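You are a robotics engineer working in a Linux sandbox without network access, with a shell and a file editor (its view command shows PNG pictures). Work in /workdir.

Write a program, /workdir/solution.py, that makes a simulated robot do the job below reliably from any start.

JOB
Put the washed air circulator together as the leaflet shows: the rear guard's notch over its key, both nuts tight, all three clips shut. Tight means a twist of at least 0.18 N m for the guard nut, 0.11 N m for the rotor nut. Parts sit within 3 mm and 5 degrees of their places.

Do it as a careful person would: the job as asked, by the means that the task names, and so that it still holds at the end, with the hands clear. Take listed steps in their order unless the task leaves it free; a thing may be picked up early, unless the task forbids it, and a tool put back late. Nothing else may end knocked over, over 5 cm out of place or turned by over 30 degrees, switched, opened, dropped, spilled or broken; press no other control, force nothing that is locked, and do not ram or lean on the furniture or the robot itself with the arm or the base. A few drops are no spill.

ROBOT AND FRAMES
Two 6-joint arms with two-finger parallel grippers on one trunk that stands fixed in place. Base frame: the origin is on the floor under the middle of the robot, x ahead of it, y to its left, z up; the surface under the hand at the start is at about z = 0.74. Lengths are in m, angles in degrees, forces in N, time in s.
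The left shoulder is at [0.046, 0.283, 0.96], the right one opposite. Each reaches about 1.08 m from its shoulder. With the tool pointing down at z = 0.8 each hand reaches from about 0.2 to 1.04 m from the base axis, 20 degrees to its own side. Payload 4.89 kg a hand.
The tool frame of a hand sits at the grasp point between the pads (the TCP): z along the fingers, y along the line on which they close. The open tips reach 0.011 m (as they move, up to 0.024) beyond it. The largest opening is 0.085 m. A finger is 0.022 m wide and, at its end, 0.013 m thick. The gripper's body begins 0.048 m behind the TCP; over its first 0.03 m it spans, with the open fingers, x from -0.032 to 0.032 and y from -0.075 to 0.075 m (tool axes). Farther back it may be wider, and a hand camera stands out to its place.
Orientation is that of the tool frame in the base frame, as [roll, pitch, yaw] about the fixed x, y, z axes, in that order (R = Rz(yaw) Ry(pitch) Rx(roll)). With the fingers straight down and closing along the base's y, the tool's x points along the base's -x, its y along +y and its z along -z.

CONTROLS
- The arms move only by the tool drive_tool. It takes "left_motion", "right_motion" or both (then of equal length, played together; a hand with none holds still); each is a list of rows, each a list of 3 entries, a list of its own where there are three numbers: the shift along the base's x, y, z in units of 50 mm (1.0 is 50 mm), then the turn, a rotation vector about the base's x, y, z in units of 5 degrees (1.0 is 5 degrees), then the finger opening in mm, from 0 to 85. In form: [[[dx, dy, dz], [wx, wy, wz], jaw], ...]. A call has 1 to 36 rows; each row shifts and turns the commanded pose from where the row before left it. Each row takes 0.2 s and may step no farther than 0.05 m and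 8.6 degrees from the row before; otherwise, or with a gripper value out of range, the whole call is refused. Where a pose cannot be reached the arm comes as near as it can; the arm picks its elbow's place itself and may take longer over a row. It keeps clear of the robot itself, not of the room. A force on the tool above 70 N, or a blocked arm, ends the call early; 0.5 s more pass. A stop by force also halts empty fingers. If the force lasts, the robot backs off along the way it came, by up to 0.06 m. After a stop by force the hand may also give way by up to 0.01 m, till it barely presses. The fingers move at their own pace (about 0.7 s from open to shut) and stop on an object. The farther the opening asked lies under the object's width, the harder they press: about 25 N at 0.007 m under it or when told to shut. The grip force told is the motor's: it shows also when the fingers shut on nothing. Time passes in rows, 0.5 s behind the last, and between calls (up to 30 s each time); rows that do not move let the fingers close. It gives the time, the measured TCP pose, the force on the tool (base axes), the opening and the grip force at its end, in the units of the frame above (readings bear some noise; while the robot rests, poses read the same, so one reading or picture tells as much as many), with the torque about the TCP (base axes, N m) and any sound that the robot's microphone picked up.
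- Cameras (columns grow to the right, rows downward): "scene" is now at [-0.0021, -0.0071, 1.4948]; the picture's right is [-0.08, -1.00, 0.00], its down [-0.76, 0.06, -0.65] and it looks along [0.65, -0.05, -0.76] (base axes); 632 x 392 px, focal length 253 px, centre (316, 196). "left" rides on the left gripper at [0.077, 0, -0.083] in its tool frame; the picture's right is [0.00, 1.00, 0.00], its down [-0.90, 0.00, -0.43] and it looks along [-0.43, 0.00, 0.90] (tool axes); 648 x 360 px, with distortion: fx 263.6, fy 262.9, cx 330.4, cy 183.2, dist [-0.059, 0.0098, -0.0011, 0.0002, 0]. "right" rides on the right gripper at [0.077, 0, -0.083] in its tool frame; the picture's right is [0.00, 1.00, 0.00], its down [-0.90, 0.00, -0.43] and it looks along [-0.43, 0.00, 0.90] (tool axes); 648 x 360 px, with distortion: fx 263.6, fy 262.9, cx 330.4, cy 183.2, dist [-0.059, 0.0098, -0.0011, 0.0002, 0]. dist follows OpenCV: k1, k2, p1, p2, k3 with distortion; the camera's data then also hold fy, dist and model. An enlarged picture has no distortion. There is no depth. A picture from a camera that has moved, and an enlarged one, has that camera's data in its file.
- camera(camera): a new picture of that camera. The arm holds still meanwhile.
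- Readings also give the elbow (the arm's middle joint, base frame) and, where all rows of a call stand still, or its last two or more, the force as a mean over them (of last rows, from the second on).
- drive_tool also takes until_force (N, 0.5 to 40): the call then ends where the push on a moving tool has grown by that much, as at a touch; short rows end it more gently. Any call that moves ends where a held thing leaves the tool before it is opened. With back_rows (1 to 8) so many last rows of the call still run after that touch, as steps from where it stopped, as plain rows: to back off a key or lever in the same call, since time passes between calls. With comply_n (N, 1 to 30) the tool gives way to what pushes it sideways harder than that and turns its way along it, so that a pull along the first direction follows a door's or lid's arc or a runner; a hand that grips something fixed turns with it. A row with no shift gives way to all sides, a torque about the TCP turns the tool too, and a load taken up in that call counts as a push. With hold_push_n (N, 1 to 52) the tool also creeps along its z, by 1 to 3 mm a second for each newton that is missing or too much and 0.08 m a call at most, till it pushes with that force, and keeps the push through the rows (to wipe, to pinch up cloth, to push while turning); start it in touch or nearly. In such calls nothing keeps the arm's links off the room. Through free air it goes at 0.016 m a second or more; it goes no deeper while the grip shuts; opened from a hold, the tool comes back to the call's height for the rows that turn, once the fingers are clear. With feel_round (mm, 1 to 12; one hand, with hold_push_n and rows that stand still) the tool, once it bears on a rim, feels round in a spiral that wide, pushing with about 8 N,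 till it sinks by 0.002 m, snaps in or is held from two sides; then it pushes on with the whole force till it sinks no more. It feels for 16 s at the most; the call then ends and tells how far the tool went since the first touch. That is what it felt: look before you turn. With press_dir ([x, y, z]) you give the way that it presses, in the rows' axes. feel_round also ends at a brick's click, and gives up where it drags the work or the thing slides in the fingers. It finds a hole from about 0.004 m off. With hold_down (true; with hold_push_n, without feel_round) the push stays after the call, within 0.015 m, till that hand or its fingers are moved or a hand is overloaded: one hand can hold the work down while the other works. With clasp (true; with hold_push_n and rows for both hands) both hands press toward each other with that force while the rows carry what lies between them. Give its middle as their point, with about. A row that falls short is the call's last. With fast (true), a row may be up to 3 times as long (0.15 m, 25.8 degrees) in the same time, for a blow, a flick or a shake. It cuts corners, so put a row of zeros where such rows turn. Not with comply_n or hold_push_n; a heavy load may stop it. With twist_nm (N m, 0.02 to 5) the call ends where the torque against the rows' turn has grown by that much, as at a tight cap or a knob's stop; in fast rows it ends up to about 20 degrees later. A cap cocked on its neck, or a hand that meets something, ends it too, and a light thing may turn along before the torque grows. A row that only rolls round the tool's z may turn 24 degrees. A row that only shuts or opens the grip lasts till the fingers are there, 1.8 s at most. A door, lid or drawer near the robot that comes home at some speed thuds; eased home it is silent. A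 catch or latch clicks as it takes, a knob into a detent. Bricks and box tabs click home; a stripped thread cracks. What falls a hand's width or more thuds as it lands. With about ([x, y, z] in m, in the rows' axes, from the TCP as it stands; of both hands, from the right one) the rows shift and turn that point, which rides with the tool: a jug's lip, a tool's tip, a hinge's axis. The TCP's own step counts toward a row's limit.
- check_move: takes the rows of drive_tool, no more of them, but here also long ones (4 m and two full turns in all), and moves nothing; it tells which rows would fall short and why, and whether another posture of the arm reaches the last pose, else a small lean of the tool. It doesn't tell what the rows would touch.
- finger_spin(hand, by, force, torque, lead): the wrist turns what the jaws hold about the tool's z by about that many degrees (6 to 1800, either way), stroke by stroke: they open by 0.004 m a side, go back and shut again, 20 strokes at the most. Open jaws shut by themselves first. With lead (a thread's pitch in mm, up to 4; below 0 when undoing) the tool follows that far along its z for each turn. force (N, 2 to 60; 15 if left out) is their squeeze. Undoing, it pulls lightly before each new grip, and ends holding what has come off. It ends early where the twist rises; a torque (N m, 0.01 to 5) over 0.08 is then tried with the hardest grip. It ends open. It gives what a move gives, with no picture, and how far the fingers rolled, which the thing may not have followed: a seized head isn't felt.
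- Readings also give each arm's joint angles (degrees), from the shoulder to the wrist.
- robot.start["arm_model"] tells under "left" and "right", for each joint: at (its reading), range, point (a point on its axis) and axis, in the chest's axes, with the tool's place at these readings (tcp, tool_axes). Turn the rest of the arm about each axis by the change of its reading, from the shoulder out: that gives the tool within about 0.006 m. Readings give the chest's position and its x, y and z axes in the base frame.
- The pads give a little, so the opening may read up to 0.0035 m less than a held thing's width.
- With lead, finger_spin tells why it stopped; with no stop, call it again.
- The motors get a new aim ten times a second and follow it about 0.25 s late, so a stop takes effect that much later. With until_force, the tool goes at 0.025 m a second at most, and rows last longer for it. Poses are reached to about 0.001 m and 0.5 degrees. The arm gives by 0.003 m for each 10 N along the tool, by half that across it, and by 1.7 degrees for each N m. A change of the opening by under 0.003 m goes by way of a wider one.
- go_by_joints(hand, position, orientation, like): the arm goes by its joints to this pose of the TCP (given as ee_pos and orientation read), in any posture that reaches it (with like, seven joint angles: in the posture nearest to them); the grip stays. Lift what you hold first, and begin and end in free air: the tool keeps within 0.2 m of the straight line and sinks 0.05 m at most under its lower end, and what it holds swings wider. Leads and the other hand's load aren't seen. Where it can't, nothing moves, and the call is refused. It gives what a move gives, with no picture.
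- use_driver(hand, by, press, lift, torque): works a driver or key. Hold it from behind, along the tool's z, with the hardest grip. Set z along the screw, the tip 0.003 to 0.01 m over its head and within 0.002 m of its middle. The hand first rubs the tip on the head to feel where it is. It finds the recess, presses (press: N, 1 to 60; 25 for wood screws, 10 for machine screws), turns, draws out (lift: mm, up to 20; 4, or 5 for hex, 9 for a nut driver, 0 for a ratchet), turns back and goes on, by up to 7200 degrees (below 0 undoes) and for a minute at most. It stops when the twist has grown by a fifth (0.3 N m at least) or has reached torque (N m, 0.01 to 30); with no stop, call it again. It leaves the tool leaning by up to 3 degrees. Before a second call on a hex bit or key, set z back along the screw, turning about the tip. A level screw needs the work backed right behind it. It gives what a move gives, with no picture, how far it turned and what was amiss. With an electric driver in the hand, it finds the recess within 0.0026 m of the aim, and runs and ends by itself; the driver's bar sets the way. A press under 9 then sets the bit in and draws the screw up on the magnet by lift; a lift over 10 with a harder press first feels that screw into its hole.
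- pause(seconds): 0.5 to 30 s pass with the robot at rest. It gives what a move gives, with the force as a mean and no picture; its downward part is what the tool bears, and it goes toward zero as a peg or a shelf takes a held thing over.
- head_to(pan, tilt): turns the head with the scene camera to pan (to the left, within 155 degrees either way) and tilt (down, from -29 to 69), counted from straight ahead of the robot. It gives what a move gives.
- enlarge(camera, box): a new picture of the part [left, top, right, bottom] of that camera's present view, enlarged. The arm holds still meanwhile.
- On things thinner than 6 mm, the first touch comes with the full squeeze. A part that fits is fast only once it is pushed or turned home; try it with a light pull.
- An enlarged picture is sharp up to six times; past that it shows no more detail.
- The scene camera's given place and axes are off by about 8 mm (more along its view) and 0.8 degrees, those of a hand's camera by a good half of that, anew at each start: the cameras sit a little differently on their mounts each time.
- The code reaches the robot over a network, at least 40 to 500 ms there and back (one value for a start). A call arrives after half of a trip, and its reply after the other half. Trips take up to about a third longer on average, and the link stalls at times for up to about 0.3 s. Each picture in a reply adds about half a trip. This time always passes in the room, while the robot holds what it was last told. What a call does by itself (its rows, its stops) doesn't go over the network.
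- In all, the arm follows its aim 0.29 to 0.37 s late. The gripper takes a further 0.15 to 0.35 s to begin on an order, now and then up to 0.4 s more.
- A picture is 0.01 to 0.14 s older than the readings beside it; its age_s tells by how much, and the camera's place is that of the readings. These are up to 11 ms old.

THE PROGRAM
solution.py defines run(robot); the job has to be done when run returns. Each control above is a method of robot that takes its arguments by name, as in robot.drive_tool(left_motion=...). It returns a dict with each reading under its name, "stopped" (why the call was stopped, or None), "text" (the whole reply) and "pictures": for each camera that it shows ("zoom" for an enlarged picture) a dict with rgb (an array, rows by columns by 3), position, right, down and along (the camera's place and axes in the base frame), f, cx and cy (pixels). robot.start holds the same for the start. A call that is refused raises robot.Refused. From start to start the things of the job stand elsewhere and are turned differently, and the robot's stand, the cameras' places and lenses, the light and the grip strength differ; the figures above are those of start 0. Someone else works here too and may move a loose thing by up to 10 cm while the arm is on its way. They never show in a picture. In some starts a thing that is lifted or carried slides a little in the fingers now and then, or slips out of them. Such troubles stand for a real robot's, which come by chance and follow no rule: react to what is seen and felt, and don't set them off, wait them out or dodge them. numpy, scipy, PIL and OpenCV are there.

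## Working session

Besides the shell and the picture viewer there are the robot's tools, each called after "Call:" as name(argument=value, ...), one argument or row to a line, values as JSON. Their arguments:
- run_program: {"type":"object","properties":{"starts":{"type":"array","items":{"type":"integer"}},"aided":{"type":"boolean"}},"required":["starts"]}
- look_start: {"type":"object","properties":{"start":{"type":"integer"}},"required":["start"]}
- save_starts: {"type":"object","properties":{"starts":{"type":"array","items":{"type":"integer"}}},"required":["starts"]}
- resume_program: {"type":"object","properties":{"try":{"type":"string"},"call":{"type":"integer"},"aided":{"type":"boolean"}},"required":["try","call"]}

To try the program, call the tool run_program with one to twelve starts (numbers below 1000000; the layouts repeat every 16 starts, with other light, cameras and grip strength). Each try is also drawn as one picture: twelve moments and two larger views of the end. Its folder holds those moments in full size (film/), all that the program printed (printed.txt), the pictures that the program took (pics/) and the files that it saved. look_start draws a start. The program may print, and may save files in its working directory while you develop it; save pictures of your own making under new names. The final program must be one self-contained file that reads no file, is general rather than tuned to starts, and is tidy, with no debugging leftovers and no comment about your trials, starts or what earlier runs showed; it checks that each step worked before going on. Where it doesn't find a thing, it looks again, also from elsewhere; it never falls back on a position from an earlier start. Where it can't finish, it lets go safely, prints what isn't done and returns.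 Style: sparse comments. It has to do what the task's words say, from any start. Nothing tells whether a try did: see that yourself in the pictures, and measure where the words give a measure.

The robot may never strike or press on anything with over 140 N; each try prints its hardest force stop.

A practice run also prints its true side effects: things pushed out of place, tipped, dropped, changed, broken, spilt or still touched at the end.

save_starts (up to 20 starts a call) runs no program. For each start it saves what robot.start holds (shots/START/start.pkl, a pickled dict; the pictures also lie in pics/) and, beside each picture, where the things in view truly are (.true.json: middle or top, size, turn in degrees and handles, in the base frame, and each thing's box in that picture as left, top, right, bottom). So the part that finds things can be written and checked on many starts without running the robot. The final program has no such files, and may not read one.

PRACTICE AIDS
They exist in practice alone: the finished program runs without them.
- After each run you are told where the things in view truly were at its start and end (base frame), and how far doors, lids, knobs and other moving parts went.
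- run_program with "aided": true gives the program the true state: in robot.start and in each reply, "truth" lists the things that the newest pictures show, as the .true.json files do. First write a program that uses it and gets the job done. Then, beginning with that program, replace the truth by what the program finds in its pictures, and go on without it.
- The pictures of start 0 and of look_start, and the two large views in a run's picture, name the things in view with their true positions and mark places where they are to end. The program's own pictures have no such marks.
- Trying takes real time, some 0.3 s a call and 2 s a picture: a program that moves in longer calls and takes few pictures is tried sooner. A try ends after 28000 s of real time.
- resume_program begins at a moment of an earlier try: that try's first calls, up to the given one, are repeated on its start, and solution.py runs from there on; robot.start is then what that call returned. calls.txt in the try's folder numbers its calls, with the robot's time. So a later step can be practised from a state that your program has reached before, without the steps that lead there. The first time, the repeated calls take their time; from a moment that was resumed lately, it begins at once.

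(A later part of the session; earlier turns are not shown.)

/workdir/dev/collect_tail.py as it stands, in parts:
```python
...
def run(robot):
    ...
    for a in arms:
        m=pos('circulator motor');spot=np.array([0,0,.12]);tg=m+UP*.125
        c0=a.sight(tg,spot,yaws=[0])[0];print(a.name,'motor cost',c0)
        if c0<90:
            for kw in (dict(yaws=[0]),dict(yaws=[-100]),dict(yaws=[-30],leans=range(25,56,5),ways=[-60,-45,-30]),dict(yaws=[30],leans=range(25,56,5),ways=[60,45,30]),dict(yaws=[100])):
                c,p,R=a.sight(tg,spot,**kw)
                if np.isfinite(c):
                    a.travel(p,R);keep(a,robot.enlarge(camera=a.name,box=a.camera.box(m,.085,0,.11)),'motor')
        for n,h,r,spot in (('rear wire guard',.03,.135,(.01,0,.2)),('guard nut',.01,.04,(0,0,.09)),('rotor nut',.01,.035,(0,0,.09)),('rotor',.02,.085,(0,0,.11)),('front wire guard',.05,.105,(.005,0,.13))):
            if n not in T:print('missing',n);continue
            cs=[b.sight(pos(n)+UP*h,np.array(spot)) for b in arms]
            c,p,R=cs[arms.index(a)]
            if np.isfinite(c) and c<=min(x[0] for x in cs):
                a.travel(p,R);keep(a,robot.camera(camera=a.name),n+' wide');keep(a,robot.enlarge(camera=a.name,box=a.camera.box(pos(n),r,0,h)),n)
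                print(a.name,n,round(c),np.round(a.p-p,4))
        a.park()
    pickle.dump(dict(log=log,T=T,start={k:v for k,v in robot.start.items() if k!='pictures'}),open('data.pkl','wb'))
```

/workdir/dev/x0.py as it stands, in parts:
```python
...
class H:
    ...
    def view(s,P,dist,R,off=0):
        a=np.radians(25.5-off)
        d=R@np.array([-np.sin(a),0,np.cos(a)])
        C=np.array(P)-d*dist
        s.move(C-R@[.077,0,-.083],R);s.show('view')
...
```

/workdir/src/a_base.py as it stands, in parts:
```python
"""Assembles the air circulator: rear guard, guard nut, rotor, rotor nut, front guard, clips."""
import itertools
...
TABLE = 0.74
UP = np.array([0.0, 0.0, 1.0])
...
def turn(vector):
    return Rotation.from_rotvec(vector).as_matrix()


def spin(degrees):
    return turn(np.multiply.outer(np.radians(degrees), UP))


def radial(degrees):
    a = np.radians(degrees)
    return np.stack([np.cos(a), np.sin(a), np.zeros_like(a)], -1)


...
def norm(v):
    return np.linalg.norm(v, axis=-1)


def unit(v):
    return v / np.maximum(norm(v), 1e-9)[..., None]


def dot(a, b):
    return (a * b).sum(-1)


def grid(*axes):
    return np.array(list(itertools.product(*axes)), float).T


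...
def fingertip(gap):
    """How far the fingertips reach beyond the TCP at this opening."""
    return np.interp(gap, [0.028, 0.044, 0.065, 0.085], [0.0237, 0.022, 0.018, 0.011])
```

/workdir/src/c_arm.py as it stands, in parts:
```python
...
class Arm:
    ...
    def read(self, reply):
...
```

View /workdir/pics/m.png

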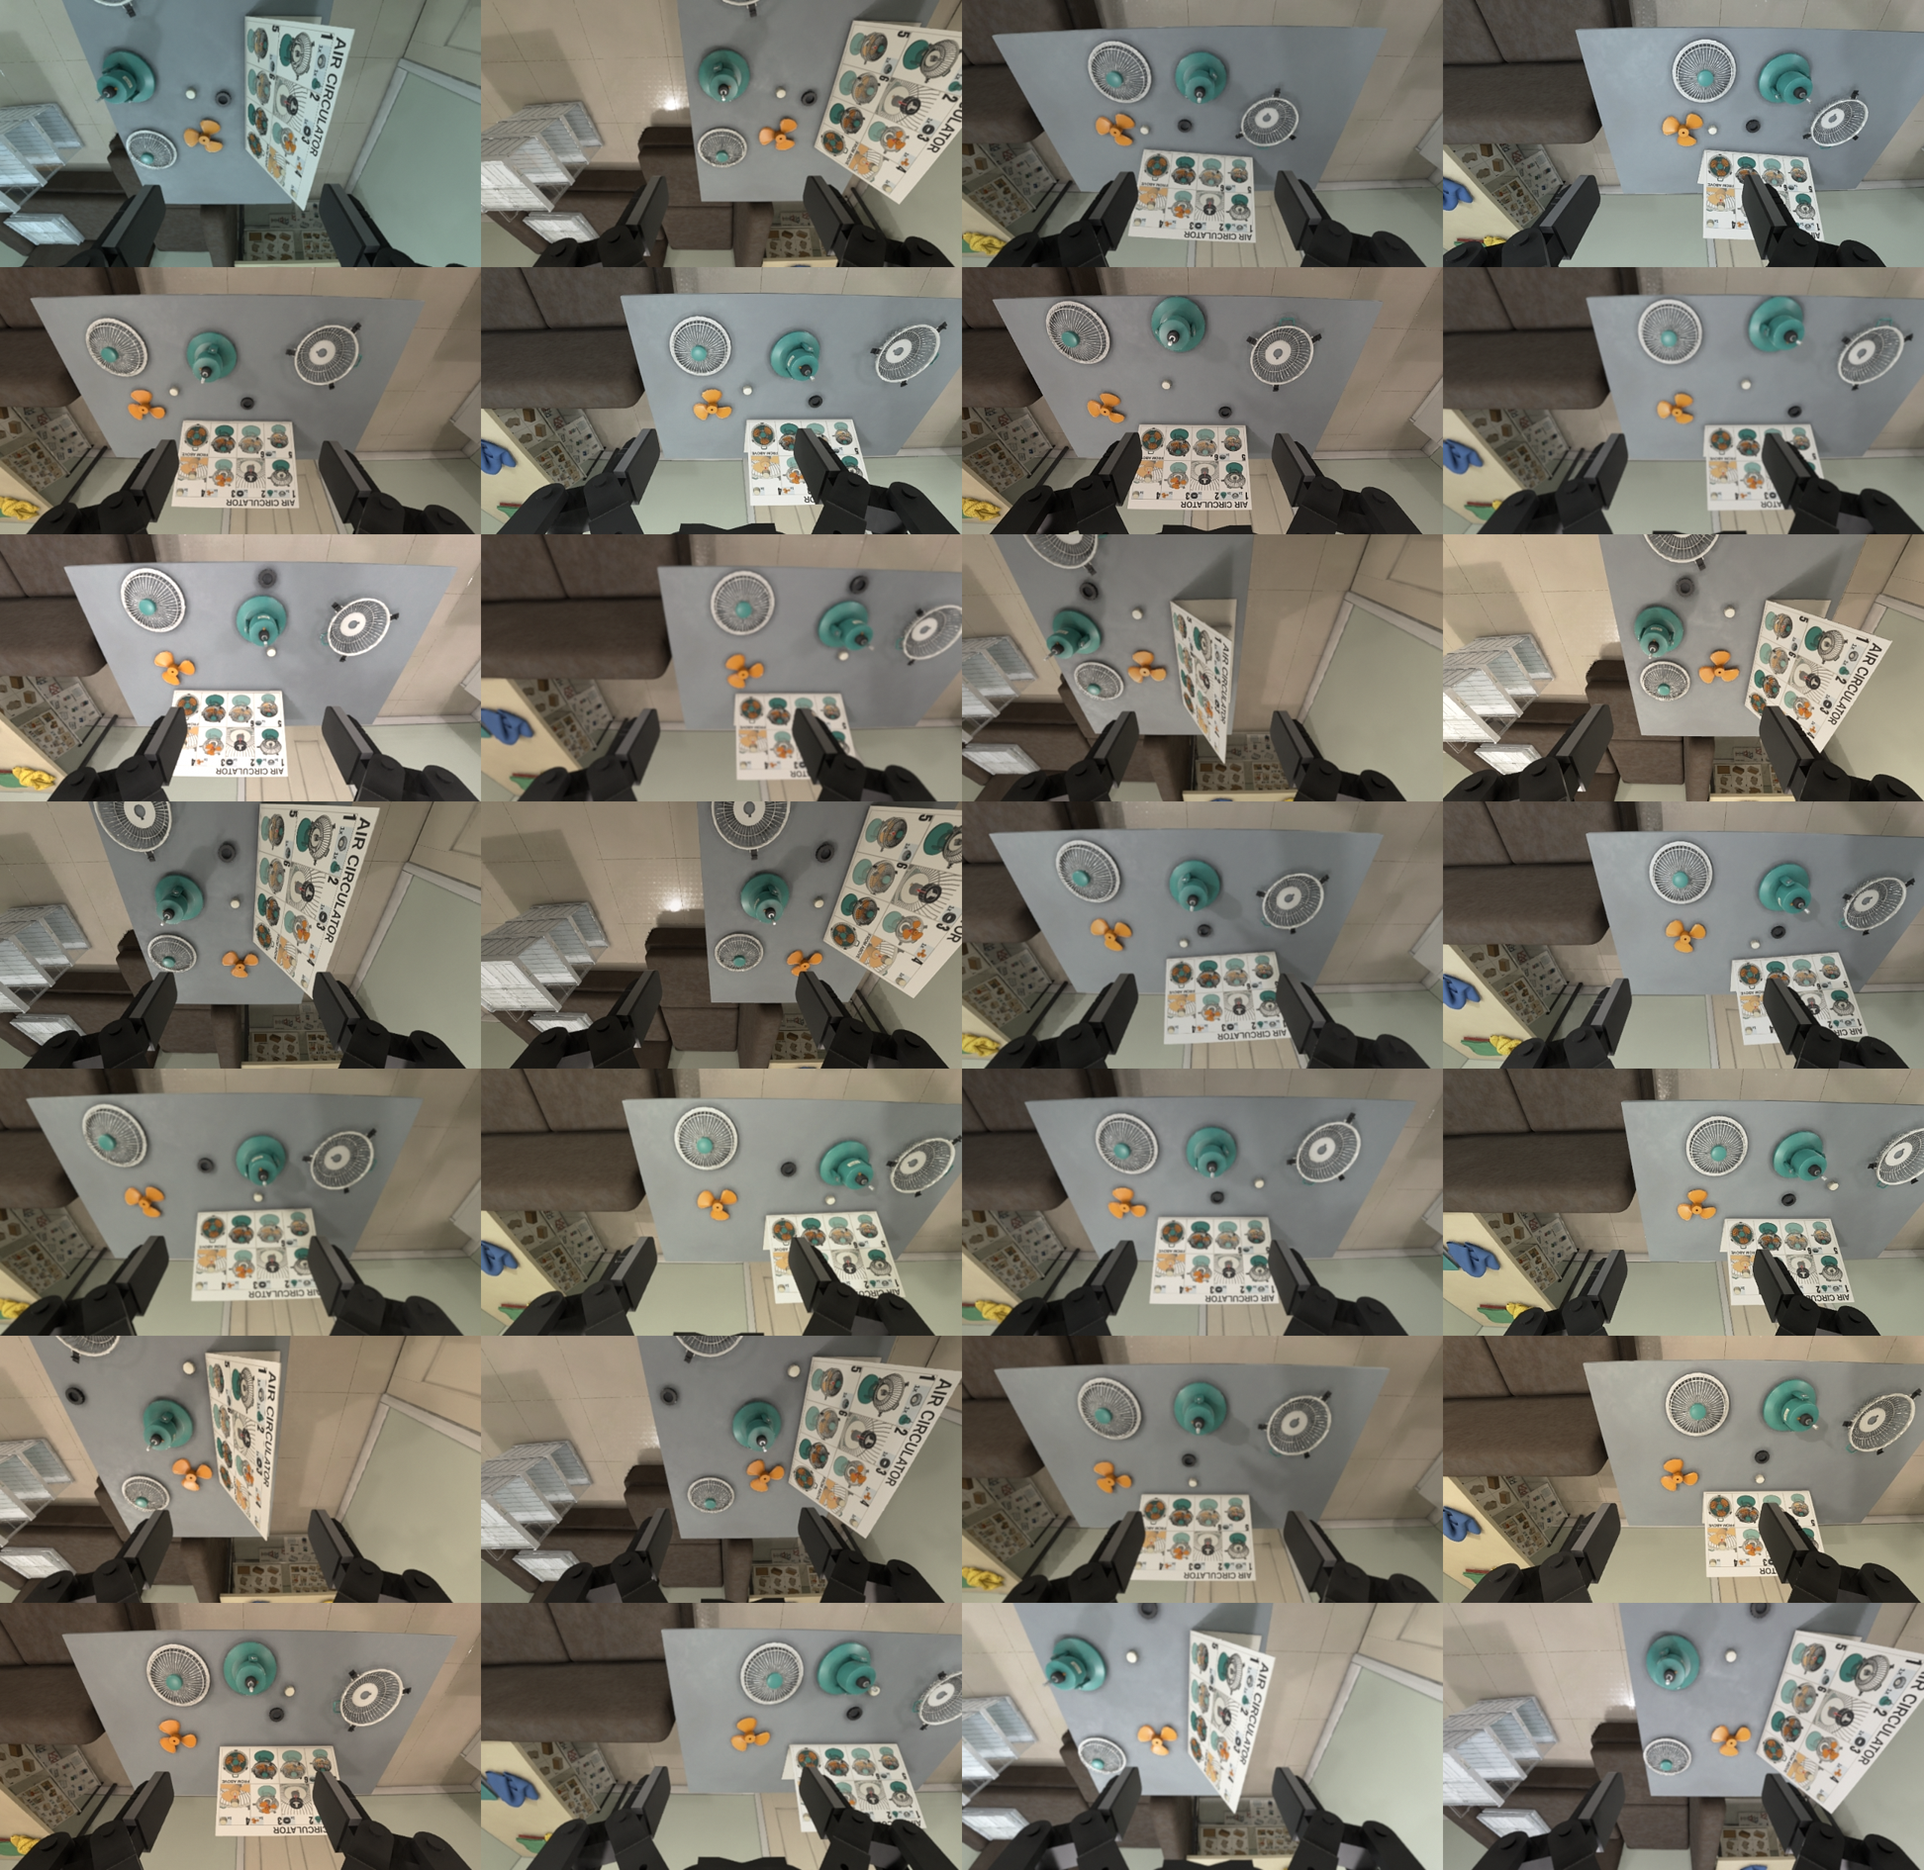

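```bash
cd /workdir && cat > src/b_vision.py <<'E'
# ---------------------------------------------------------------- cameras

def ramp(value, low, high):
    return np.clip((value - low) / (high - low), 0, 1)


def box_corners(xs, ys, zs):
    return grid(xs, ys, zs).T


def finger_hulls(gap):
    """Convex pieces of both fingers in the tool frame."""
    tip, h = fingertip(gap), gap / 2
    joint = box_corners((-0.02, 0.02), (h - 0.002, h + 0.028), (tip - 0.06, tip - 0.043))
    hulls = [box_corners((-0.0115, 0.0115), (h - 0.001, h + 0.009), (tip - 0.045, tip + 0.0005)),
             box_corners((-0.009, 0.009), (h, h + 0.016), (tip - 0.05, tip - 0.004)),
             np.vstack([joint, box_corners((-0.02, 0.02), (0.005, 0.04), (-0.07,))]),
             np.vstack([box_corners((-0.012, 0.012), (h, h + 0.04), (tip - 0.055, tip - 0.03))]),
             box_corners((-0.03, 0.03), (0.0, 0.08), (-0.075, -0.052))]
    return hulls + [hull * [1, -1, 1] for hull in hulls]


class Camera:
    """A hand's camera, with the correction of its mount and the colour in which it sees the table."""

    def __init__(self, arm, picture):
        self.arm, self.first = arm, picture
        self.fix = np.zeros(6)
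        self.calibrated = False
        self.grey = None
        axes = Rotation.from_matrix(np.array([picture[k] for k in ("right", "down", "along")]).T).as_matrix()
        self.mount_p = arm.R.T @ (picture["position"] - arm.p)
        self.mount_R = arm.R.T @ axes

    def shoot(self):
        name = self.arm.name
        return View(self, self.arm.robot.camera(camera=name)["pictures"][name])

    def enlarge(self, points):
        """An enlarged picture that holds these points."""
        arm = self.arm
        axes = arm.R @ self.mount_R
        here = dict(self.first, position=arm.p + arm.R @ self.mount_p,
                    right=axes[:, 0], down=axes[:, 1], along=axes[:, 2])
        uv = View(self, here).project(points)
        size = np.array(self.first["rgb"].shape[1::-1])
        low = np.clip(uv.min(0), 0, size - 40)
        high = np.clip(uv.max(0), low + 40, size)
        box = [int(v) for v in (*low, *high)]
        return View(self, arm.robot.enlarge(camera=arm.name, box=box)["pictures"]["zoom"])


class View:
    """One picture with the place it was taken from."""

    def __init__(self, camera, picture):
        self.camera, self.rgb, self.gap = camera, np.asarray(picture["rgb"]), camera.arm.gap
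        self.axes = Rotation.from_matrix(np.array([picture[k] for k in ("right", "down", "along")]).T).as_matrix()
        self.position = np.array(picture["position"], float)
        self.tool_R = self.axes @ camera.mount_R.T
        self.tool_p = self.position - self.tool_R @ camera.mount_p
        self.focal = np.array([picture["f"], picture.get("fy", picture["f"])])
        self.centre = np.array([picture["cx"], picture["cy"]]) - 0.5
        self.dist = picture.get("dist")
        self.layers = {}

    def pose(self, fix=None):
        fix = self.camera.fix if fix is None else fix
        return self.position + self.axes @ fix[:3], self.axes @ turn(fix[3:])

    def project(self, points, fix=None):
        position, axes = self.pose(fix)
        q = (points - position) @ axes
        n = q[..., :2] / np.maximum(q[..., 2:], 0.005)
        if self.dist is not None:
            k1, k2, p1, p2, k3 = self.dist
            x, y = n[..., 0], n[..., 1]
            r = np.minimum(x * x + y * y, 3.0)
            n = n * (1 + r * (k1 + r * (k2 + r * k3)))[..., None]
            n = n + (r < 3.0)[..., None] * np.stack([2 * p1 * x * y + p2 * (r + 2 * x * x),
                                                     p1 * (r + 2 * y * y) + 2 * p2 * x * y], -1)
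        return self.centre + self.focal * n

    def covered(self, hulls):
        """Mask of the pixels that these convex bodies hide."""
        mask = np.zeros(self.rgb.shape[:2], np.uint8)
        position, axes = self.pose()
        for hull in hulls:
            ends = hull[:, None] + (hull[None] - hull[:, None]) * np.linspace(0, 0.5, 4)[:, None, None, None]
            points = ends.reshape(-1, 3) if len(hull) <= 16 else hull
            points = points[(points - position) @ axes[:, 2] > 0.01]
            if len(points) > 2:
                uv = np.clip(self.project(points), -5000, 5000).astype(np.int32)
                cv2.fillConvexPoly(mask, cv2.convexHull(uv), 1)
        return mask

    def layer(self, name):
        if name not in self.layers:
            self.layers[name] = self._layer(name).astype(np.float32)
        return self.layers[name]

    def _layer(self, name):
        if name == "open":
            return 1 - self.covered([self.tool_p + h @ self.tool_R.T for h in finger_hulls(self.gap)])
        if name == "colour":
            grey = self.camera.grey
            return cv2.GaussianBlur(self.rgb.astype(np.float32), (0, 0), 0.6) / grey
        if name.startswith("not "):
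            return 1 - self.layer(name[4:])
        red, green, blue = self.layer("colour").transpose(2, 0, 1)
        light = (red + green + blue) / 3
        if name == "light":
            return light
        if name == "shade":
            return np.log(light + 0.1) * -0.7
        if name == "green":
            return green - red
        if name == "red":
            return (red - blue) / (light + 0.3)
        if name == "cream":
            return 3 * np.minimum(self.layer("red"), 0.3 - self.layer("red")).clip(-0.1, 0.12) + 0.4 * light
        cool, warm = (green - red) / (light + 0.1), (red - blue) / (light + 0.1)
        if name == "teal":
            return ramp(cool, 0.12, 0.25)
        if name == "orange":
            return ramp(warm, 0.35, 0.55)
        if name == "white":
            return ramp(light, 1.1, 1.35) * ramp(warm, 0.45, 0.3) * ramp(cool, 0.25, 0.12)
        if name == "dark":
            return ramp(light, 0.85, 0.55) * ramp(np.hypot(cool, warm), 0.25, 0.15)
        return ramp(np.hypot(cool, warm), 0.13, 0.07) * ramp(light, 0.45, 0.6) * ramp(light, 1.45, 1.25)

    def sample(self, image, uv):
        """Values at these pixels; NaN outside the picture."""
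        if isinstance(image, str):
            image = self.layer(image)
        flat = uv.reshape(-1, 2)
        values = ndimage.map_coordinates(image, [flat[:, 1], flat[:, 0]], order=1, cval=np.nan)
        return values.reshape(uv.shape[:-1])

    def seen(self, name, points):
        """Values of a layer at these points; NaN where the fingers or the frame hide them."""
        uv = self.project(points)
        return np.where(self.sample("open", uv) > 0.99, self.sample(name, uv), np.nan)


# ---------------------------------------------------------------- searching the table

def disc(inner, outer, z):
    points = grid(*[np.arange(-outer, outer + 1e-6, max(outer / 40, 0.001))] * 2, [z]).T
    reach = norm(points[:, :2])
    return points[(reach >= inner) & (reach <= outer)]


class Chart:
    """What several views show together on level planes over the table."""

    def __init__(self, views, hidden=(), cell=0.004, centre=(0.8, 0.0), half=(0.64, 0.8)):
        self.views, self.cell = views, cell
        xs, ys = (c + np.arange(-h, h, cell) for c, h in zip(centre, half))
        self.xy = np.stack(np.meshgrid(xs, ys, indexing="ij"), -1)
        self.open = [v.layer("open") * (1 - v.covered(hidden)) for v in views]
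        self.planes, self.maps = {}, {}

    def plane(self, name, z):
        """The mean of a layer on the plane z above the table, and where some view sees that plane."""
        z = round(z, 3)
        if z not in self.maps:
            points = np.dstack([self.xy, np.full(self.xy.shape[:2], TABLE + z)])
            uvs = [v.project(points).astype(np.float32) for v in self.views]
            weights = [cv2.remap(free, uv, None, cv2.INTER_LINEAR) for free, uv in zip(self.open, uvs)]
            self.maps[z] = uvs, weights
        if (name, z) not in self.planes:
            uvs, weights = self.maps[z]
            total = sum(w * cv2.remap(v.layer(name), uv, None, cv2.INTER_LINEAR)
                        for v, uv, w in zip(self.views, uvs, weights))
            cover = sum(weights)
            self.planes[name, z] = total / np.maximum(cover, 1), np.minimum(cover, 1)
        return self.planes[name, z]

    def score(self, template, yaw=0.0):
        """For each place, how well the template's patches (layer, points, floor, full) show there."""
        score = 1.0
        for name, points, floor, full in template:
            cells = np.round((points @ spin(yaw).T)[:, :2] / self.cell).astype(int)
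            half = abs(cells).max()
            kernel = np.zeros((2 * half + 1,) * 2, np.float32)
            np.add.at(kernel, tuple((cells + half).T), 1 / len(cells))
            value, cover = (cv2.filter2D(m, -1, kernel, borderType=cv2.BORDER_CONSTANT)
                            for m in self.plane(name, points[0, 2]))
            score = score * (floor + (1 - floor) * np.clip(value / np.maximum(cover, 0.5) / full, 0, 1))
        return score

    def peaks(self, score, count=3, apart=0.04):
        """The best places as (score, point on the table)."""
        score, found = cv2.GaussianBlur(score, (0, 0), 1), []
        for _ in range(count):
            cell = np.unravel_index(score.argmax(), score.shape)
            near = norm(self.xy - self.xy[cell]) < apart
            top = near & (score >= 0.9 * score[cell])
            found.append((score[cell], np.append(self.xy[top].mean(0), TABLE)))
            score[near] = 0
        return found


# ---------------------------------------------------------------- fitting outlines

class Edge:
    """An outline of a part. Of each sample's alternatives the outermost shows; the layer falls across it."""

    def __init__(self, points, outward, layer, reach=1.0, weight=1.0):
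        self.points, self.outward = points, outward
        self.along = np.cross(UP, outward)
        self.layer, self.reach, self.weight = layer, reach, weight


def ring(profile, layer, inner=False, samples=72, **kwargs):
    out = radial(np.arange(samples) * 360.0 / samples)
    points = np.stack([r * out + z * UP for r, z in profile], 1)
    return Edge(points, -out if inner else out, layer, **kwargs)


def strip(corners, layer, turns=(0,), spacing=0.003, **kwargs):
    """Straight edges through corners that run anticlockwise round the part, repeated at these turns."""
    corners, points, along = np.array(corners, float), [], []
    for a, b in zip(corners, corners[1:]):
        n = max(1, round(norm(b - a) / spacing))
        points.append(a + np.outer((np.arange(n) + 0.5) / n, b - a))
        along.append(np.tile(unit(b - a), (n, 1)))
    points, along = (np.vstack([np.vstack(v) @ spin(t).T for t in turns]) for v in (points, along))
    edge = Edge(points[:, None], unit(np.cross(along, UP)), layer, **kwargs)
    edge.along = along
    return edge


def trace(view, edge, p, R, reach, fix=None):
    """Seeks the edge near its expected place: model points, found pixels, normals per metre, and found flags."""
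    points = p + edge.points @ R.T
    uv = view.project(points, fix)
    along = unit(view.project(points[:, 0] + 1e-4 * edge.along @ R.T, fix) - uv[:, 0])
    normal = along[:, ::-1] * [1, -1]
    normal *= np.sign(dot(view.project(points[:, 0] + 1e-4 * edge.outward @ R.T, fix) - uv[:, 0], normal))[:, None]
    index = np.arange(len(uv)), dot(uv, normal[:, None]).argmax(1)
    uv, own = uv[index], edge.points[index]
    scale = view.focal[0] / np.maximum((points[index] - view.position) @ view.axes[:, 2], 0.02)
    span = max(2.5, min(reach, edge.reach) * np.median(scale))
    blur = max(1.0, span / 8)
    offsets = np.arange(-span - 2 * blur, span + 2 * blur, 0.5)
    line = uv[:, None] + normal[:, None] * offsets[:, None]
    values = sum(view.sample(edge.layer, line + s * along[:, None]) for s in (-1.5, 0, 1.5)) / 3
    values[~(view.sample("open", line) > 0.99)] = np.nan
    fall = -ndimage.gaussian_filter1d(values, 2 * blur, axis=1, order=1, truncate=2.0) * 5 * blur
    visible = ~np.isnan(fall[:, len(offsets) // 2])
    fall = np.nan_to_num(fall, nan=9.0)
    peak = (fall[:, 1:-1] >= fall[:, :-2]) & (fall[:, 1:-1] >= fall[:, 2:]) & (fall[:, 1:-1] < 9)
    rank = np.where(peak & (abs(offsets[1:-1]) <= span), fall[:, 1:-1] * (1 - 0.4 * (offsets[1:-1] / span) ** 2), 0)
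    i, j = index[0], rank.argmax(1) + 1
    before, top, after = fall[i, j - 1], fall[i, j], fall[i, j + 1]
    shift = offsets[j] + 0.25 * (before - after) / np.minimum(before - 2 * top + after, -1e-9)
    found = rank.max(1) > 0.05
    return own[visible], (uv + normal * shift[:, None])[visible], (normal / scale[:, None])[visible], found[visible]


ON_TABLE = np.array([0.02, 0.02, 1e-5, 1e-4, 1e-4, 0.3])
LOOSE = np.array([0.01, 0.01, 0.01, 0.2, 0.2, 0.3])
MOUNT_DOUBT = np.array([0.004, 0.004, 0.006, 0.008, 0.008, 0.008])


def fit(views, edges, p, R, doubt=ON_TABLE, reach=0.008, calibrate=False):
    """Fits a part's pose, and on request the camera's mount, to its outlines.

    Returns the pose, the share of each edge that was found where expected, and the mount's correction.
    """
    x = np.zeros(12)
    x[6:] = views[0].camera.fix
    spread = np.r_[doubt, MOUNT_DOUBT]
    free = np.arange(12 if calibrate else 6)

    def state(x):
        return p + x[:3], turn(x[3:6]) @ R, x[6:] if calibrate else None

    def misses(x, traces):
        q, A, fix = state(x)
        return [dot(view.project(q + own @ A.T, fix) - uv, normal) for view, _, own, uv, normal, _ in traces]

    for window in [w for w in (0.016, 0.008, 0.008, 0.004, 0.003, 0.002, 0.0012, 0.0012) if w <= reach]:
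        traces = [(v, e, *trace(v, e, *state(x)[:2], window, state(x)[2])) for v in views for e in edges]
        weight = np.concatenate([e.weight * found * (1.0 if window <= e.reach else 0.1)
                                 for _, e, _, _, _, found in traces])
        for _ in range(4):
            miss = np.concatenate(misses(x, traces))
            slope = np.stack([(np.concatenate(misses(x + 1e-6 * np.eye(12)[k], traces)) - miss) / 1e-6
                              for k in free], 1)
            w = weight / (1 + (miss / (0.25 * window)) ** 2) / 0.001 ** 2
            normal = slope.T @ (w[:, None] * slope) + np.diag(spread[free] ** -2.0)
            x[free] -= np.linalg.solve(normal, slope.T @ (w * miss) + x[free] / spread[free] ** 2)
    hits = [(t[1], t[5] & (abs(m) < 0.0007)) for t, m in zip(traces, misses(x, traces))]
    shares = [sum(h.sum() for f, h in hits if f is e) / max(sum(len(h) for f, h in hits if f is e), 12) for e in edges]
    return *state(x)[:2], np.array(shares), x[6:]
E
cat > dev/off.py <<'E'
import pickle,glob,sys,time,types
from PIL import Image
import os
for f in sorted(glob.glob('src/[a-d]*.py')):exec(compile(open(f).read(),f,'exec'))
np.set_printoptions(precision=4,suppress=True,linewidth=170)
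def load(s):
    D=pickle.load(open(f'data/{s}.pkl','rb'));cams={};V=[]
    for l in D['log']:
        if l['arm'] not in cams:
            a=types.SimpleNamespace(p=l['p'],R=l['R'],gap=l['gap'],name=l['arm']);cams[l['arm']]=Camera(a,l['pic'])
        c=cams[l['arm']];c.arm.gap=l['gap'];v=View(c,l['pic']);v.tag=l['tag'];v.name=l['arm'];v.truth={t['name']:t for t in l['truth']};V.append(v)
    return D['T'],cams,V
STARTS=sorted(int(os.path.basename(f)[:-4]) for f in glob.glob('data/*.pkl'))
def grey_from(T,cams,V):
    m=np.array([*T['circulator motor']['centre'][:2],TABLE])
    for n,c in cams.items():
        px=[]
        for v in V:
            if v.camera is c and v.tag in('survey','start'):
                uv=v.project(m+disc(.09,.15,0)[::7]);ok=v.sample('open',uv)>.99
                px.append(v.rgb[uv[ok,1].astype(int),uv[ok,0].astype(int)])
        px=np.vstack(px).astype(float);g=np.median(px,0)
        for _ in range(4):g=px[norm(px/g-1)<.25].mean(0)
        c.grey=g.astype(np.float32)
def draw(v,edges,p,R,reach=.0012,fix=None):
    im=v.rgb.copy()
    for e in edges:
        own,uv,n,f=trace(v,e,p,R,reach,fix)
        for a in v.project(p+own@R.T,fix):cv2.circle(im,tuple(np.round(a).astype(int)),1,(255,255,0),-1)
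        for a in uv[f]:cv2.circle(im,tuple(np.round(a).astype(int)),0,(255,0,0),-1)
    return im
def sheet(ims,n,f='pics/m.png',s=1):
    h=max(i.shape[0] for i in ims);w=max(i.shape[1] for i in ims)
    W=np.zeros((h*((len(ims)+n-1)//n),w*n,3),np.uint8)
    for k,i in enumerate(ims):
        if i.ndim==2:i=np.dstack([np.clip(np.nan_to_num(i)*255,0,255)]*3)
        W[h*(k//n):h*(k//n)+i.shape[0],w*(k%n):w*(k%n)+i.shape[1]]=i
    Image.fromarray(cv2.resize(W,None,fx=s,fy=s,interpolation=cv2.INTER_AREA)).save(f)
E
cat > dev/t1.py <<'E'
exec(open('dev/off.py').read())
ims=[]
for s in (0,20,27,29):
    T,cams,V=load(s);grey_from(T,cams,V);print([c.grey for c in cams.values()])
    v=[v for v in V if v.tag=='survey'][2]
    o=v.rgb.copy();o[cv2.Canny((v.layer('open')*255).astype(np.uint8),50,100)>0]=(255,0,0)
    a=np.dstack([v.layer('orange'),v.layer('teal'),v.layer('dark')])*255
    b=np.dstack([v.layer('white'),v.layer('white'),v.layer('plain')])*255
    ims+=[o,a,b]
sheet(ims,3)
E
python3 dev/t1.py
```

```text
[array([115.5069, 136.9923, 141.9897], dtype=float32), array([129.4526, 130.6083, 125.3924], dtype=float32)]
[array([158.0283, 158.8382, 161.3103], dtype=float32), array([126.9833, 126.2975, 124.3123], dtype=float32)]
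[array([122.3319, 122.3623, 116.9001], dtype=float32), array([144.9346, 142.8949, 133.1539], dtype=float32)]
[array([155.1875, 161.7682, 164.8679], dtype=float32), array([152.3912, 155.9828, 159.6971], dtype=float32)]
```

View /workdir/pics/m.png

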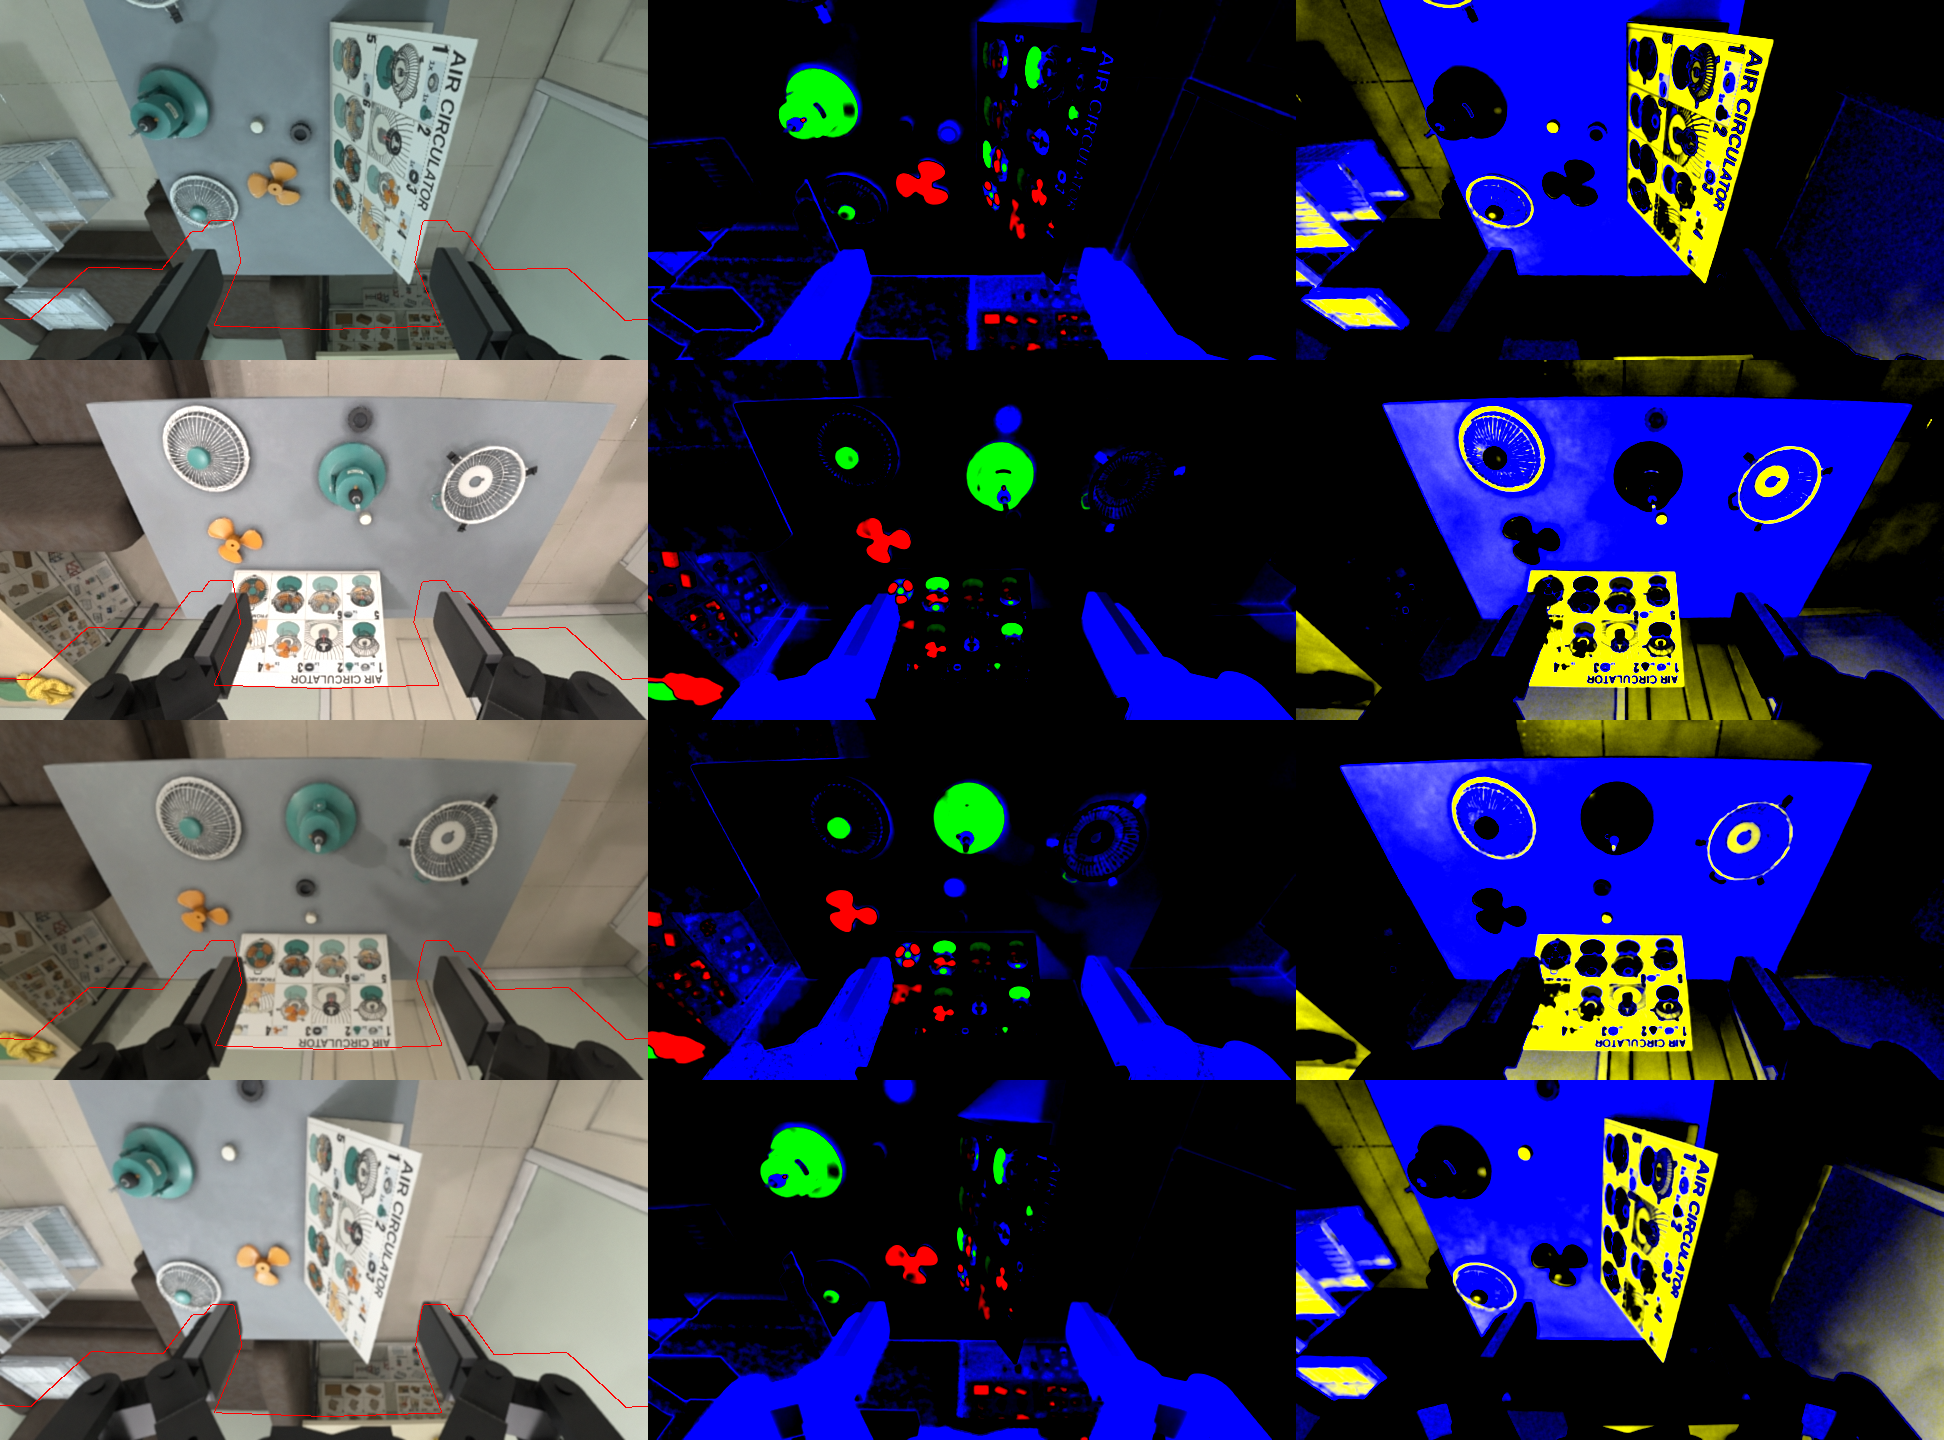

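```bash
cd /workdir && cat > dev/shape.py <<'E'
exec(open('dev/off.py').read())
SH={'motor':[('base',[[.0745,.002],[.074,.012]],'green',False,1),('boss',[[.0138,.105],[.0138,.121]],'not green',False,1),('collar',[[.007,.125],[.007,.128]],'light',False,.002)],
'rear wire guard':[('plate',[[.0398,.001],[.0398,.0035]],'light',False,1),('hole',[[.0145,.0],[.0145,.0035]],'light',True,.004),('rimo',[[.0912,.035],[.0912,.042]],'light',False,1),('rimi',[[.085,.035],[.085,.042]],'light',True,.003)],
'guard nut':[('out',[[.022,.0],[.0215,.015]],'shade',False,1),('bore',[[.0135,.015]],'light',True,.002)],
'rotor nut':[('out',[[.0137,.0],[.0137,.017],[.012,.021]],'cream',False,1)],
'front wire guard':[('knob',[[.0215,.047],[.0215,.056],[.019,.059]],'green',False,1),('rim',[[.0905,.006],[.0905,.012]],'light',False,.004)],
'rotor':[('bore',[[.0044,.028]],'light',True,.004)]}
def edges(n):return [ring(pr,l,i,reach=r) for _,pr,l,i,r in SH[n]]
DATA=[]
for s in STARTS:
    T,cams,V=load(s);grey_from(T,cams,V);P={}
    for n in SH:
        vs=[v for v in V if v.tag==n]
        if vs:P[n]=[np.array([*T['circulator motor' if n=='motor' else n]['centre'][:2],TABLE]),vs]
    t=T['rear wire guard'];P['rear wire guard'][0]+=.0095*radial(t['yaw']-90)
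    for c in cams.values():
        p,R,sh,c.fix=fit([v for v in P['motor'][1] if v.camera is c],edges('motor')[:2],P['motor'][0],np.eye(3),reach=.016,calibrate=True)
    for v in V:v.layers.pop('open',None)
    for n,(p,vs) in P.items():P[n][0]=fit(vs,edges(n),p,np.eye(3),reach=.008)[0]
    DATA.append((s,T,cams,V,P))
keys=[(n,k,j,d) for n in SH for k,e in enumerate(SH[n]) for j in range(len(e[1])) for d in (0,1)]
x0=np.array([SH[n][k][1][j][d] for n,k,j,d in keys])
for it,win in enumerate((.003,.002,.0015,.0012,.0012)):
    S=np.eye(len(keys))/.0003**2;x=np.array([SH[n][k][1][j][d] for n,k,j,d in keys]);b=(x-x0)/.0003**2;back=[];stat={}
    for s,T,cams,V,P in DATA:
        J=[];r=[];W=[]
        for a,(n,(p,vs)) in enumerate(P.items()):
            for k,e in enumerate(edges(n)):
                for v in vs:
                    own,uv,nn,f=trace(v,e,p,np.eye(3),win)
                    F=lambda q,fix=None:dot(v.project(q,fix)-uv,nn)
                    m=F(p+own);j=np.zeros((len(m),len(keys)+24));o=len(keys)
                    alt=norm(np.c_[norm(own[:,:2]),own[:,2]][:,None]-np.array(SH[n][k][1])).argmin(1)
                    for d,dv in enumerate((unit(own*[1,1,0]),UP)):j[np.arange(len(m)),keys.index((n,k,0,d))+2*alt]=(F(p+own+1e-6*dv)-m)/1e-6
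                    for d in range(2):j[:,o+12+2*a+d]=(F(p+own+1e-6*np.eye(3)[d])-m)/1e-6
                    for d in range(6):j[:,o+6*(v.name=='right')+d]=(F(p+own,v.camera.fix+1e-6*np.eye(6)[d])-m)/1e-6
                    J.append(j);r.append(m);W.append(f/(1+(m/(.25*win))**2)/.001**2);stat.setdefault((n,k),[]).append(np.where(f,abs(m),1))
        J=np.vstack(J);r=np.concatenate(r);W=np.concatenate(W);H=J.T@(W[:,None]*J);g=J.T@(W*r);o=len(keys)
        pri=np.r_[MOUNT_DOUBT,MOUNT_DOUBT,[.02]*12]**-2;H[o:,o:]+=np.diag(pri);g[o:o+12]+=pri[:12]*np.r_[cams['left'].fix,cams['right'].fix]
        K=np.linalg.solve(H[o:,o:],np.c_[H[o:,:o],g[o:]]);S+=H[:o,:o]-H[:o,o:]@K[:,:-1];b+=g[:o]-H[:o,o:]@K[:,-1];back.append(K)
    dx=-np.linalg.solve(S,b)
    for (n,k,j,d),v in zip(keys,dx):SH[n][k][1][j][d]+=v
    for K,(s,T,cams,V,P) in zip(back,DATA):
        dy=-K[:,-1]-K[:,:-1]@dx;cams['left'].fix+=dy[:6];cams['right'].fix+=dy[6:12]
        for a,n in enumerate(P):P[n][0][:2]+=dy[12+2*a:14+2*a]
for n in SH:
    for k,e in enumerate(SH[n]):a=np.concatenate(stat[n,k]);print(n,e[0],np.round(e[1],4).tolist(),'med %.2f inl %.2f'%(np.median(a)*1e3,(a<.0007).mean()))
for s,T,cams,V,P in DATA:
    print(s,*[np.round(np.r_[c.fix[:3]*1e3,np.degrees(c.fix[3:])],1) for c in cams.values()],*[np.round((P[n][0][:2]-T['circulator motor' if n=='motor' else n]['centre'][:2])*1e3,1) for n in P if n not in('rotor','rear wire guard')])
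pickle.dump({s:({n:(c.fix,c.grey) for n,c in cams.items()},{n:P[n][0] for n in P}) for s,T,cams,V,P in DATA},open('dev/cal.pkl','wb'))
ims=[]
for s,T,cams,V,P in (DATA[0],DATA[4],DATA[9]):
    for n,(p,vs) in P.items():ims.append(draw(vs[min(2,len(vs)-1)],edges(n),p,np.eye(3))[:,90:-90])
sheet(ims,6,s=.7)
E
time python3 dev/shape.py
```

```text
motor base [[0.0739, 0.0021], [0.075, 0.0132]] med 0.27 inl 0.75
motor boss [[0.0139, 0.1061], [0.0135, 0.1227]] med 0.26 inl 0.78
motor collar [[0.007, 0.1276], [0.0069, 0.1282]] med 0.21 inl 0.82
rear wire guard plate [[0.0397, 0.001], [0.0398, 0.0036]] med 0.08 inl 1.00
rear wire guard hole [[0.0152, 0.0002], [0.0145, 0.0035]] med 0.08 inl 0.94
rear wire guard rimo [[0.0912, 0.035], [0.0917, 0.0419]] med 0.11 inl 1.00
rear wire guard rimi [[0.086, 0.0354], [0.0852, 0.042]] med 0.20 inl 0.80
guard nut out [[0.0215, 0.0001], [0.0209, 0.0148]] med 1.11 inl 0.39
guard nut bore [[0.0135, 0.015]] med 1000.00 inl 0.16
rotor nut out [[0.014, 0.0003], [0.0138, 0.0171], [0.0116, 0.0206]] med 0.10 inl 0.97
front wire guard knob [[0.0217, 0.0466], [0.0216, 0.0563], [0.0193, 0.0592]] med 0.14 inl 0.81
front wire guard rim [[0.0903, 0.0061], [0.0913, 0.012]] med 0.15 inl 0.94
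rotor bore [[0.0044, 0.028]] med 0.06 inl 1.00
0 [ 0.4 -4.4 13.2 -0.1  0.4 -0.1] [-5.8 -3.4 -1.4 -0.  -0.1  0.1] [0.6 0.5] [-5.7  1.7] [ 1.1 -0.5] [-0.2  0.4]
1 [ 1.6 -0.6 -0.3 -0.4 -0.4  0.3] [10.2 -1.1  4.8  0.2  0.3  0.3] [0.4 0.9] [ 5.4 -2.6] [0.4 1.1] [-0.4  0.9]
18 [-2.7 -1.3  2.4 -0.2  0.1 -0.4] [-0.9  7.  -2.4 -0.1  0.2  0. ] [-0.6 -1.3] [-3.9  5.1] [-0.2 -1.3] [-1.2 -0.8]
19 [-0.9  1.9 -7.   0.   0.3 -0.4] [-3.6  2.7 -2.6  0.2 -0.3  0.1] [ 0.3 -0.9] [-4.6  3.9] [ 0.9 -1.1] [-0.8 -1.1]
20 [-5.4 -0.8 -2.1  0.1 -0.2  0.3] [ 0.6 -1.4 -4.1  0.7  0.1  0.4] [0.8 0.8] [-1.9  1.3] [1.3 0.1] [0.2 0.6]
21 [ 2.4 -4.5 -4.9 -0.2 -0.2  0.5] [ 1.4  1.6  7.6  0.1 -0.3 -0.5] [0.3 0.2] [-7.4  1.1] [-0.6  0.3] [-0.1  0.8]
22 [ 1.   0.6 -1.9  0.3 -0.2  0.1] [-1.9  0.8 -3.   0.2 -0.2 -0.5] [-0.  -1.3] [-6.5  0.7] [ 0.4 -1.1] [-1.4 -1.1]
23 [-0.8  0.   0.8  0.2  0.3  0. ] [-5.3 -4.1 -4.7  0.3 -0.1  0.3] [0.8 0.7] [1.8 7.1] [0.6 1. ] [0.1 0.4]
24 [ 4.5  2.4  1.4 -0.1  0.1  0. ] [ 3.3  1.5 -4.9  0.4 -0.3 -0. ] [ 0.3 -0. ] [0.4 0.3] [-0.4 -0.7]
25 [ 2.6 -1.1 -5.6 -0.1  0.1  0.1] [ -1.2  -8.2 -10.9   0.    0.    0.3] [0.  0.1] [ 5.6 -1.3] [-0.6  0.2] [-0.4  0.1]
26 [ 1.7 -1.6 -1.9  0.2  0.5 -0.1] [ -5.2  -1.5 -11.9   0.6  -0.2   0.5] [1. 0.] [-5.3  0.5] [0.1 0.6] [-0.4 -0.3]
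27 [-5.  -1.7  1.3  0.1  0.1 -0.2] [ 0.1  1.7  1.9 -0.4 -0.4  0.3] [1.  0.4] [7.4 2.7] [1.  0.2] [ 0.2 -0.6]
28 [ 1.6  1.7  1.3  0.  -0.   0.2] [-5.9  2.1 -7.5 -0.5 -0.  -0.3] [-0.3 -1. ] [0.3 4.9] [ 0.3 -1.1] [-1.5 -0.6]
29 [-0.6  2.9 -6.1 -0.3  0.4  0. ] [-2.7  0.8 -0.4  0.1 -0.4 -0.4] [-0.2  0.2] [-7.1  1.6] [-0.3  0. ] [-1.4  0.6]
real	0m43.040s
user	0m48.092s
sys	0m2.478s
```

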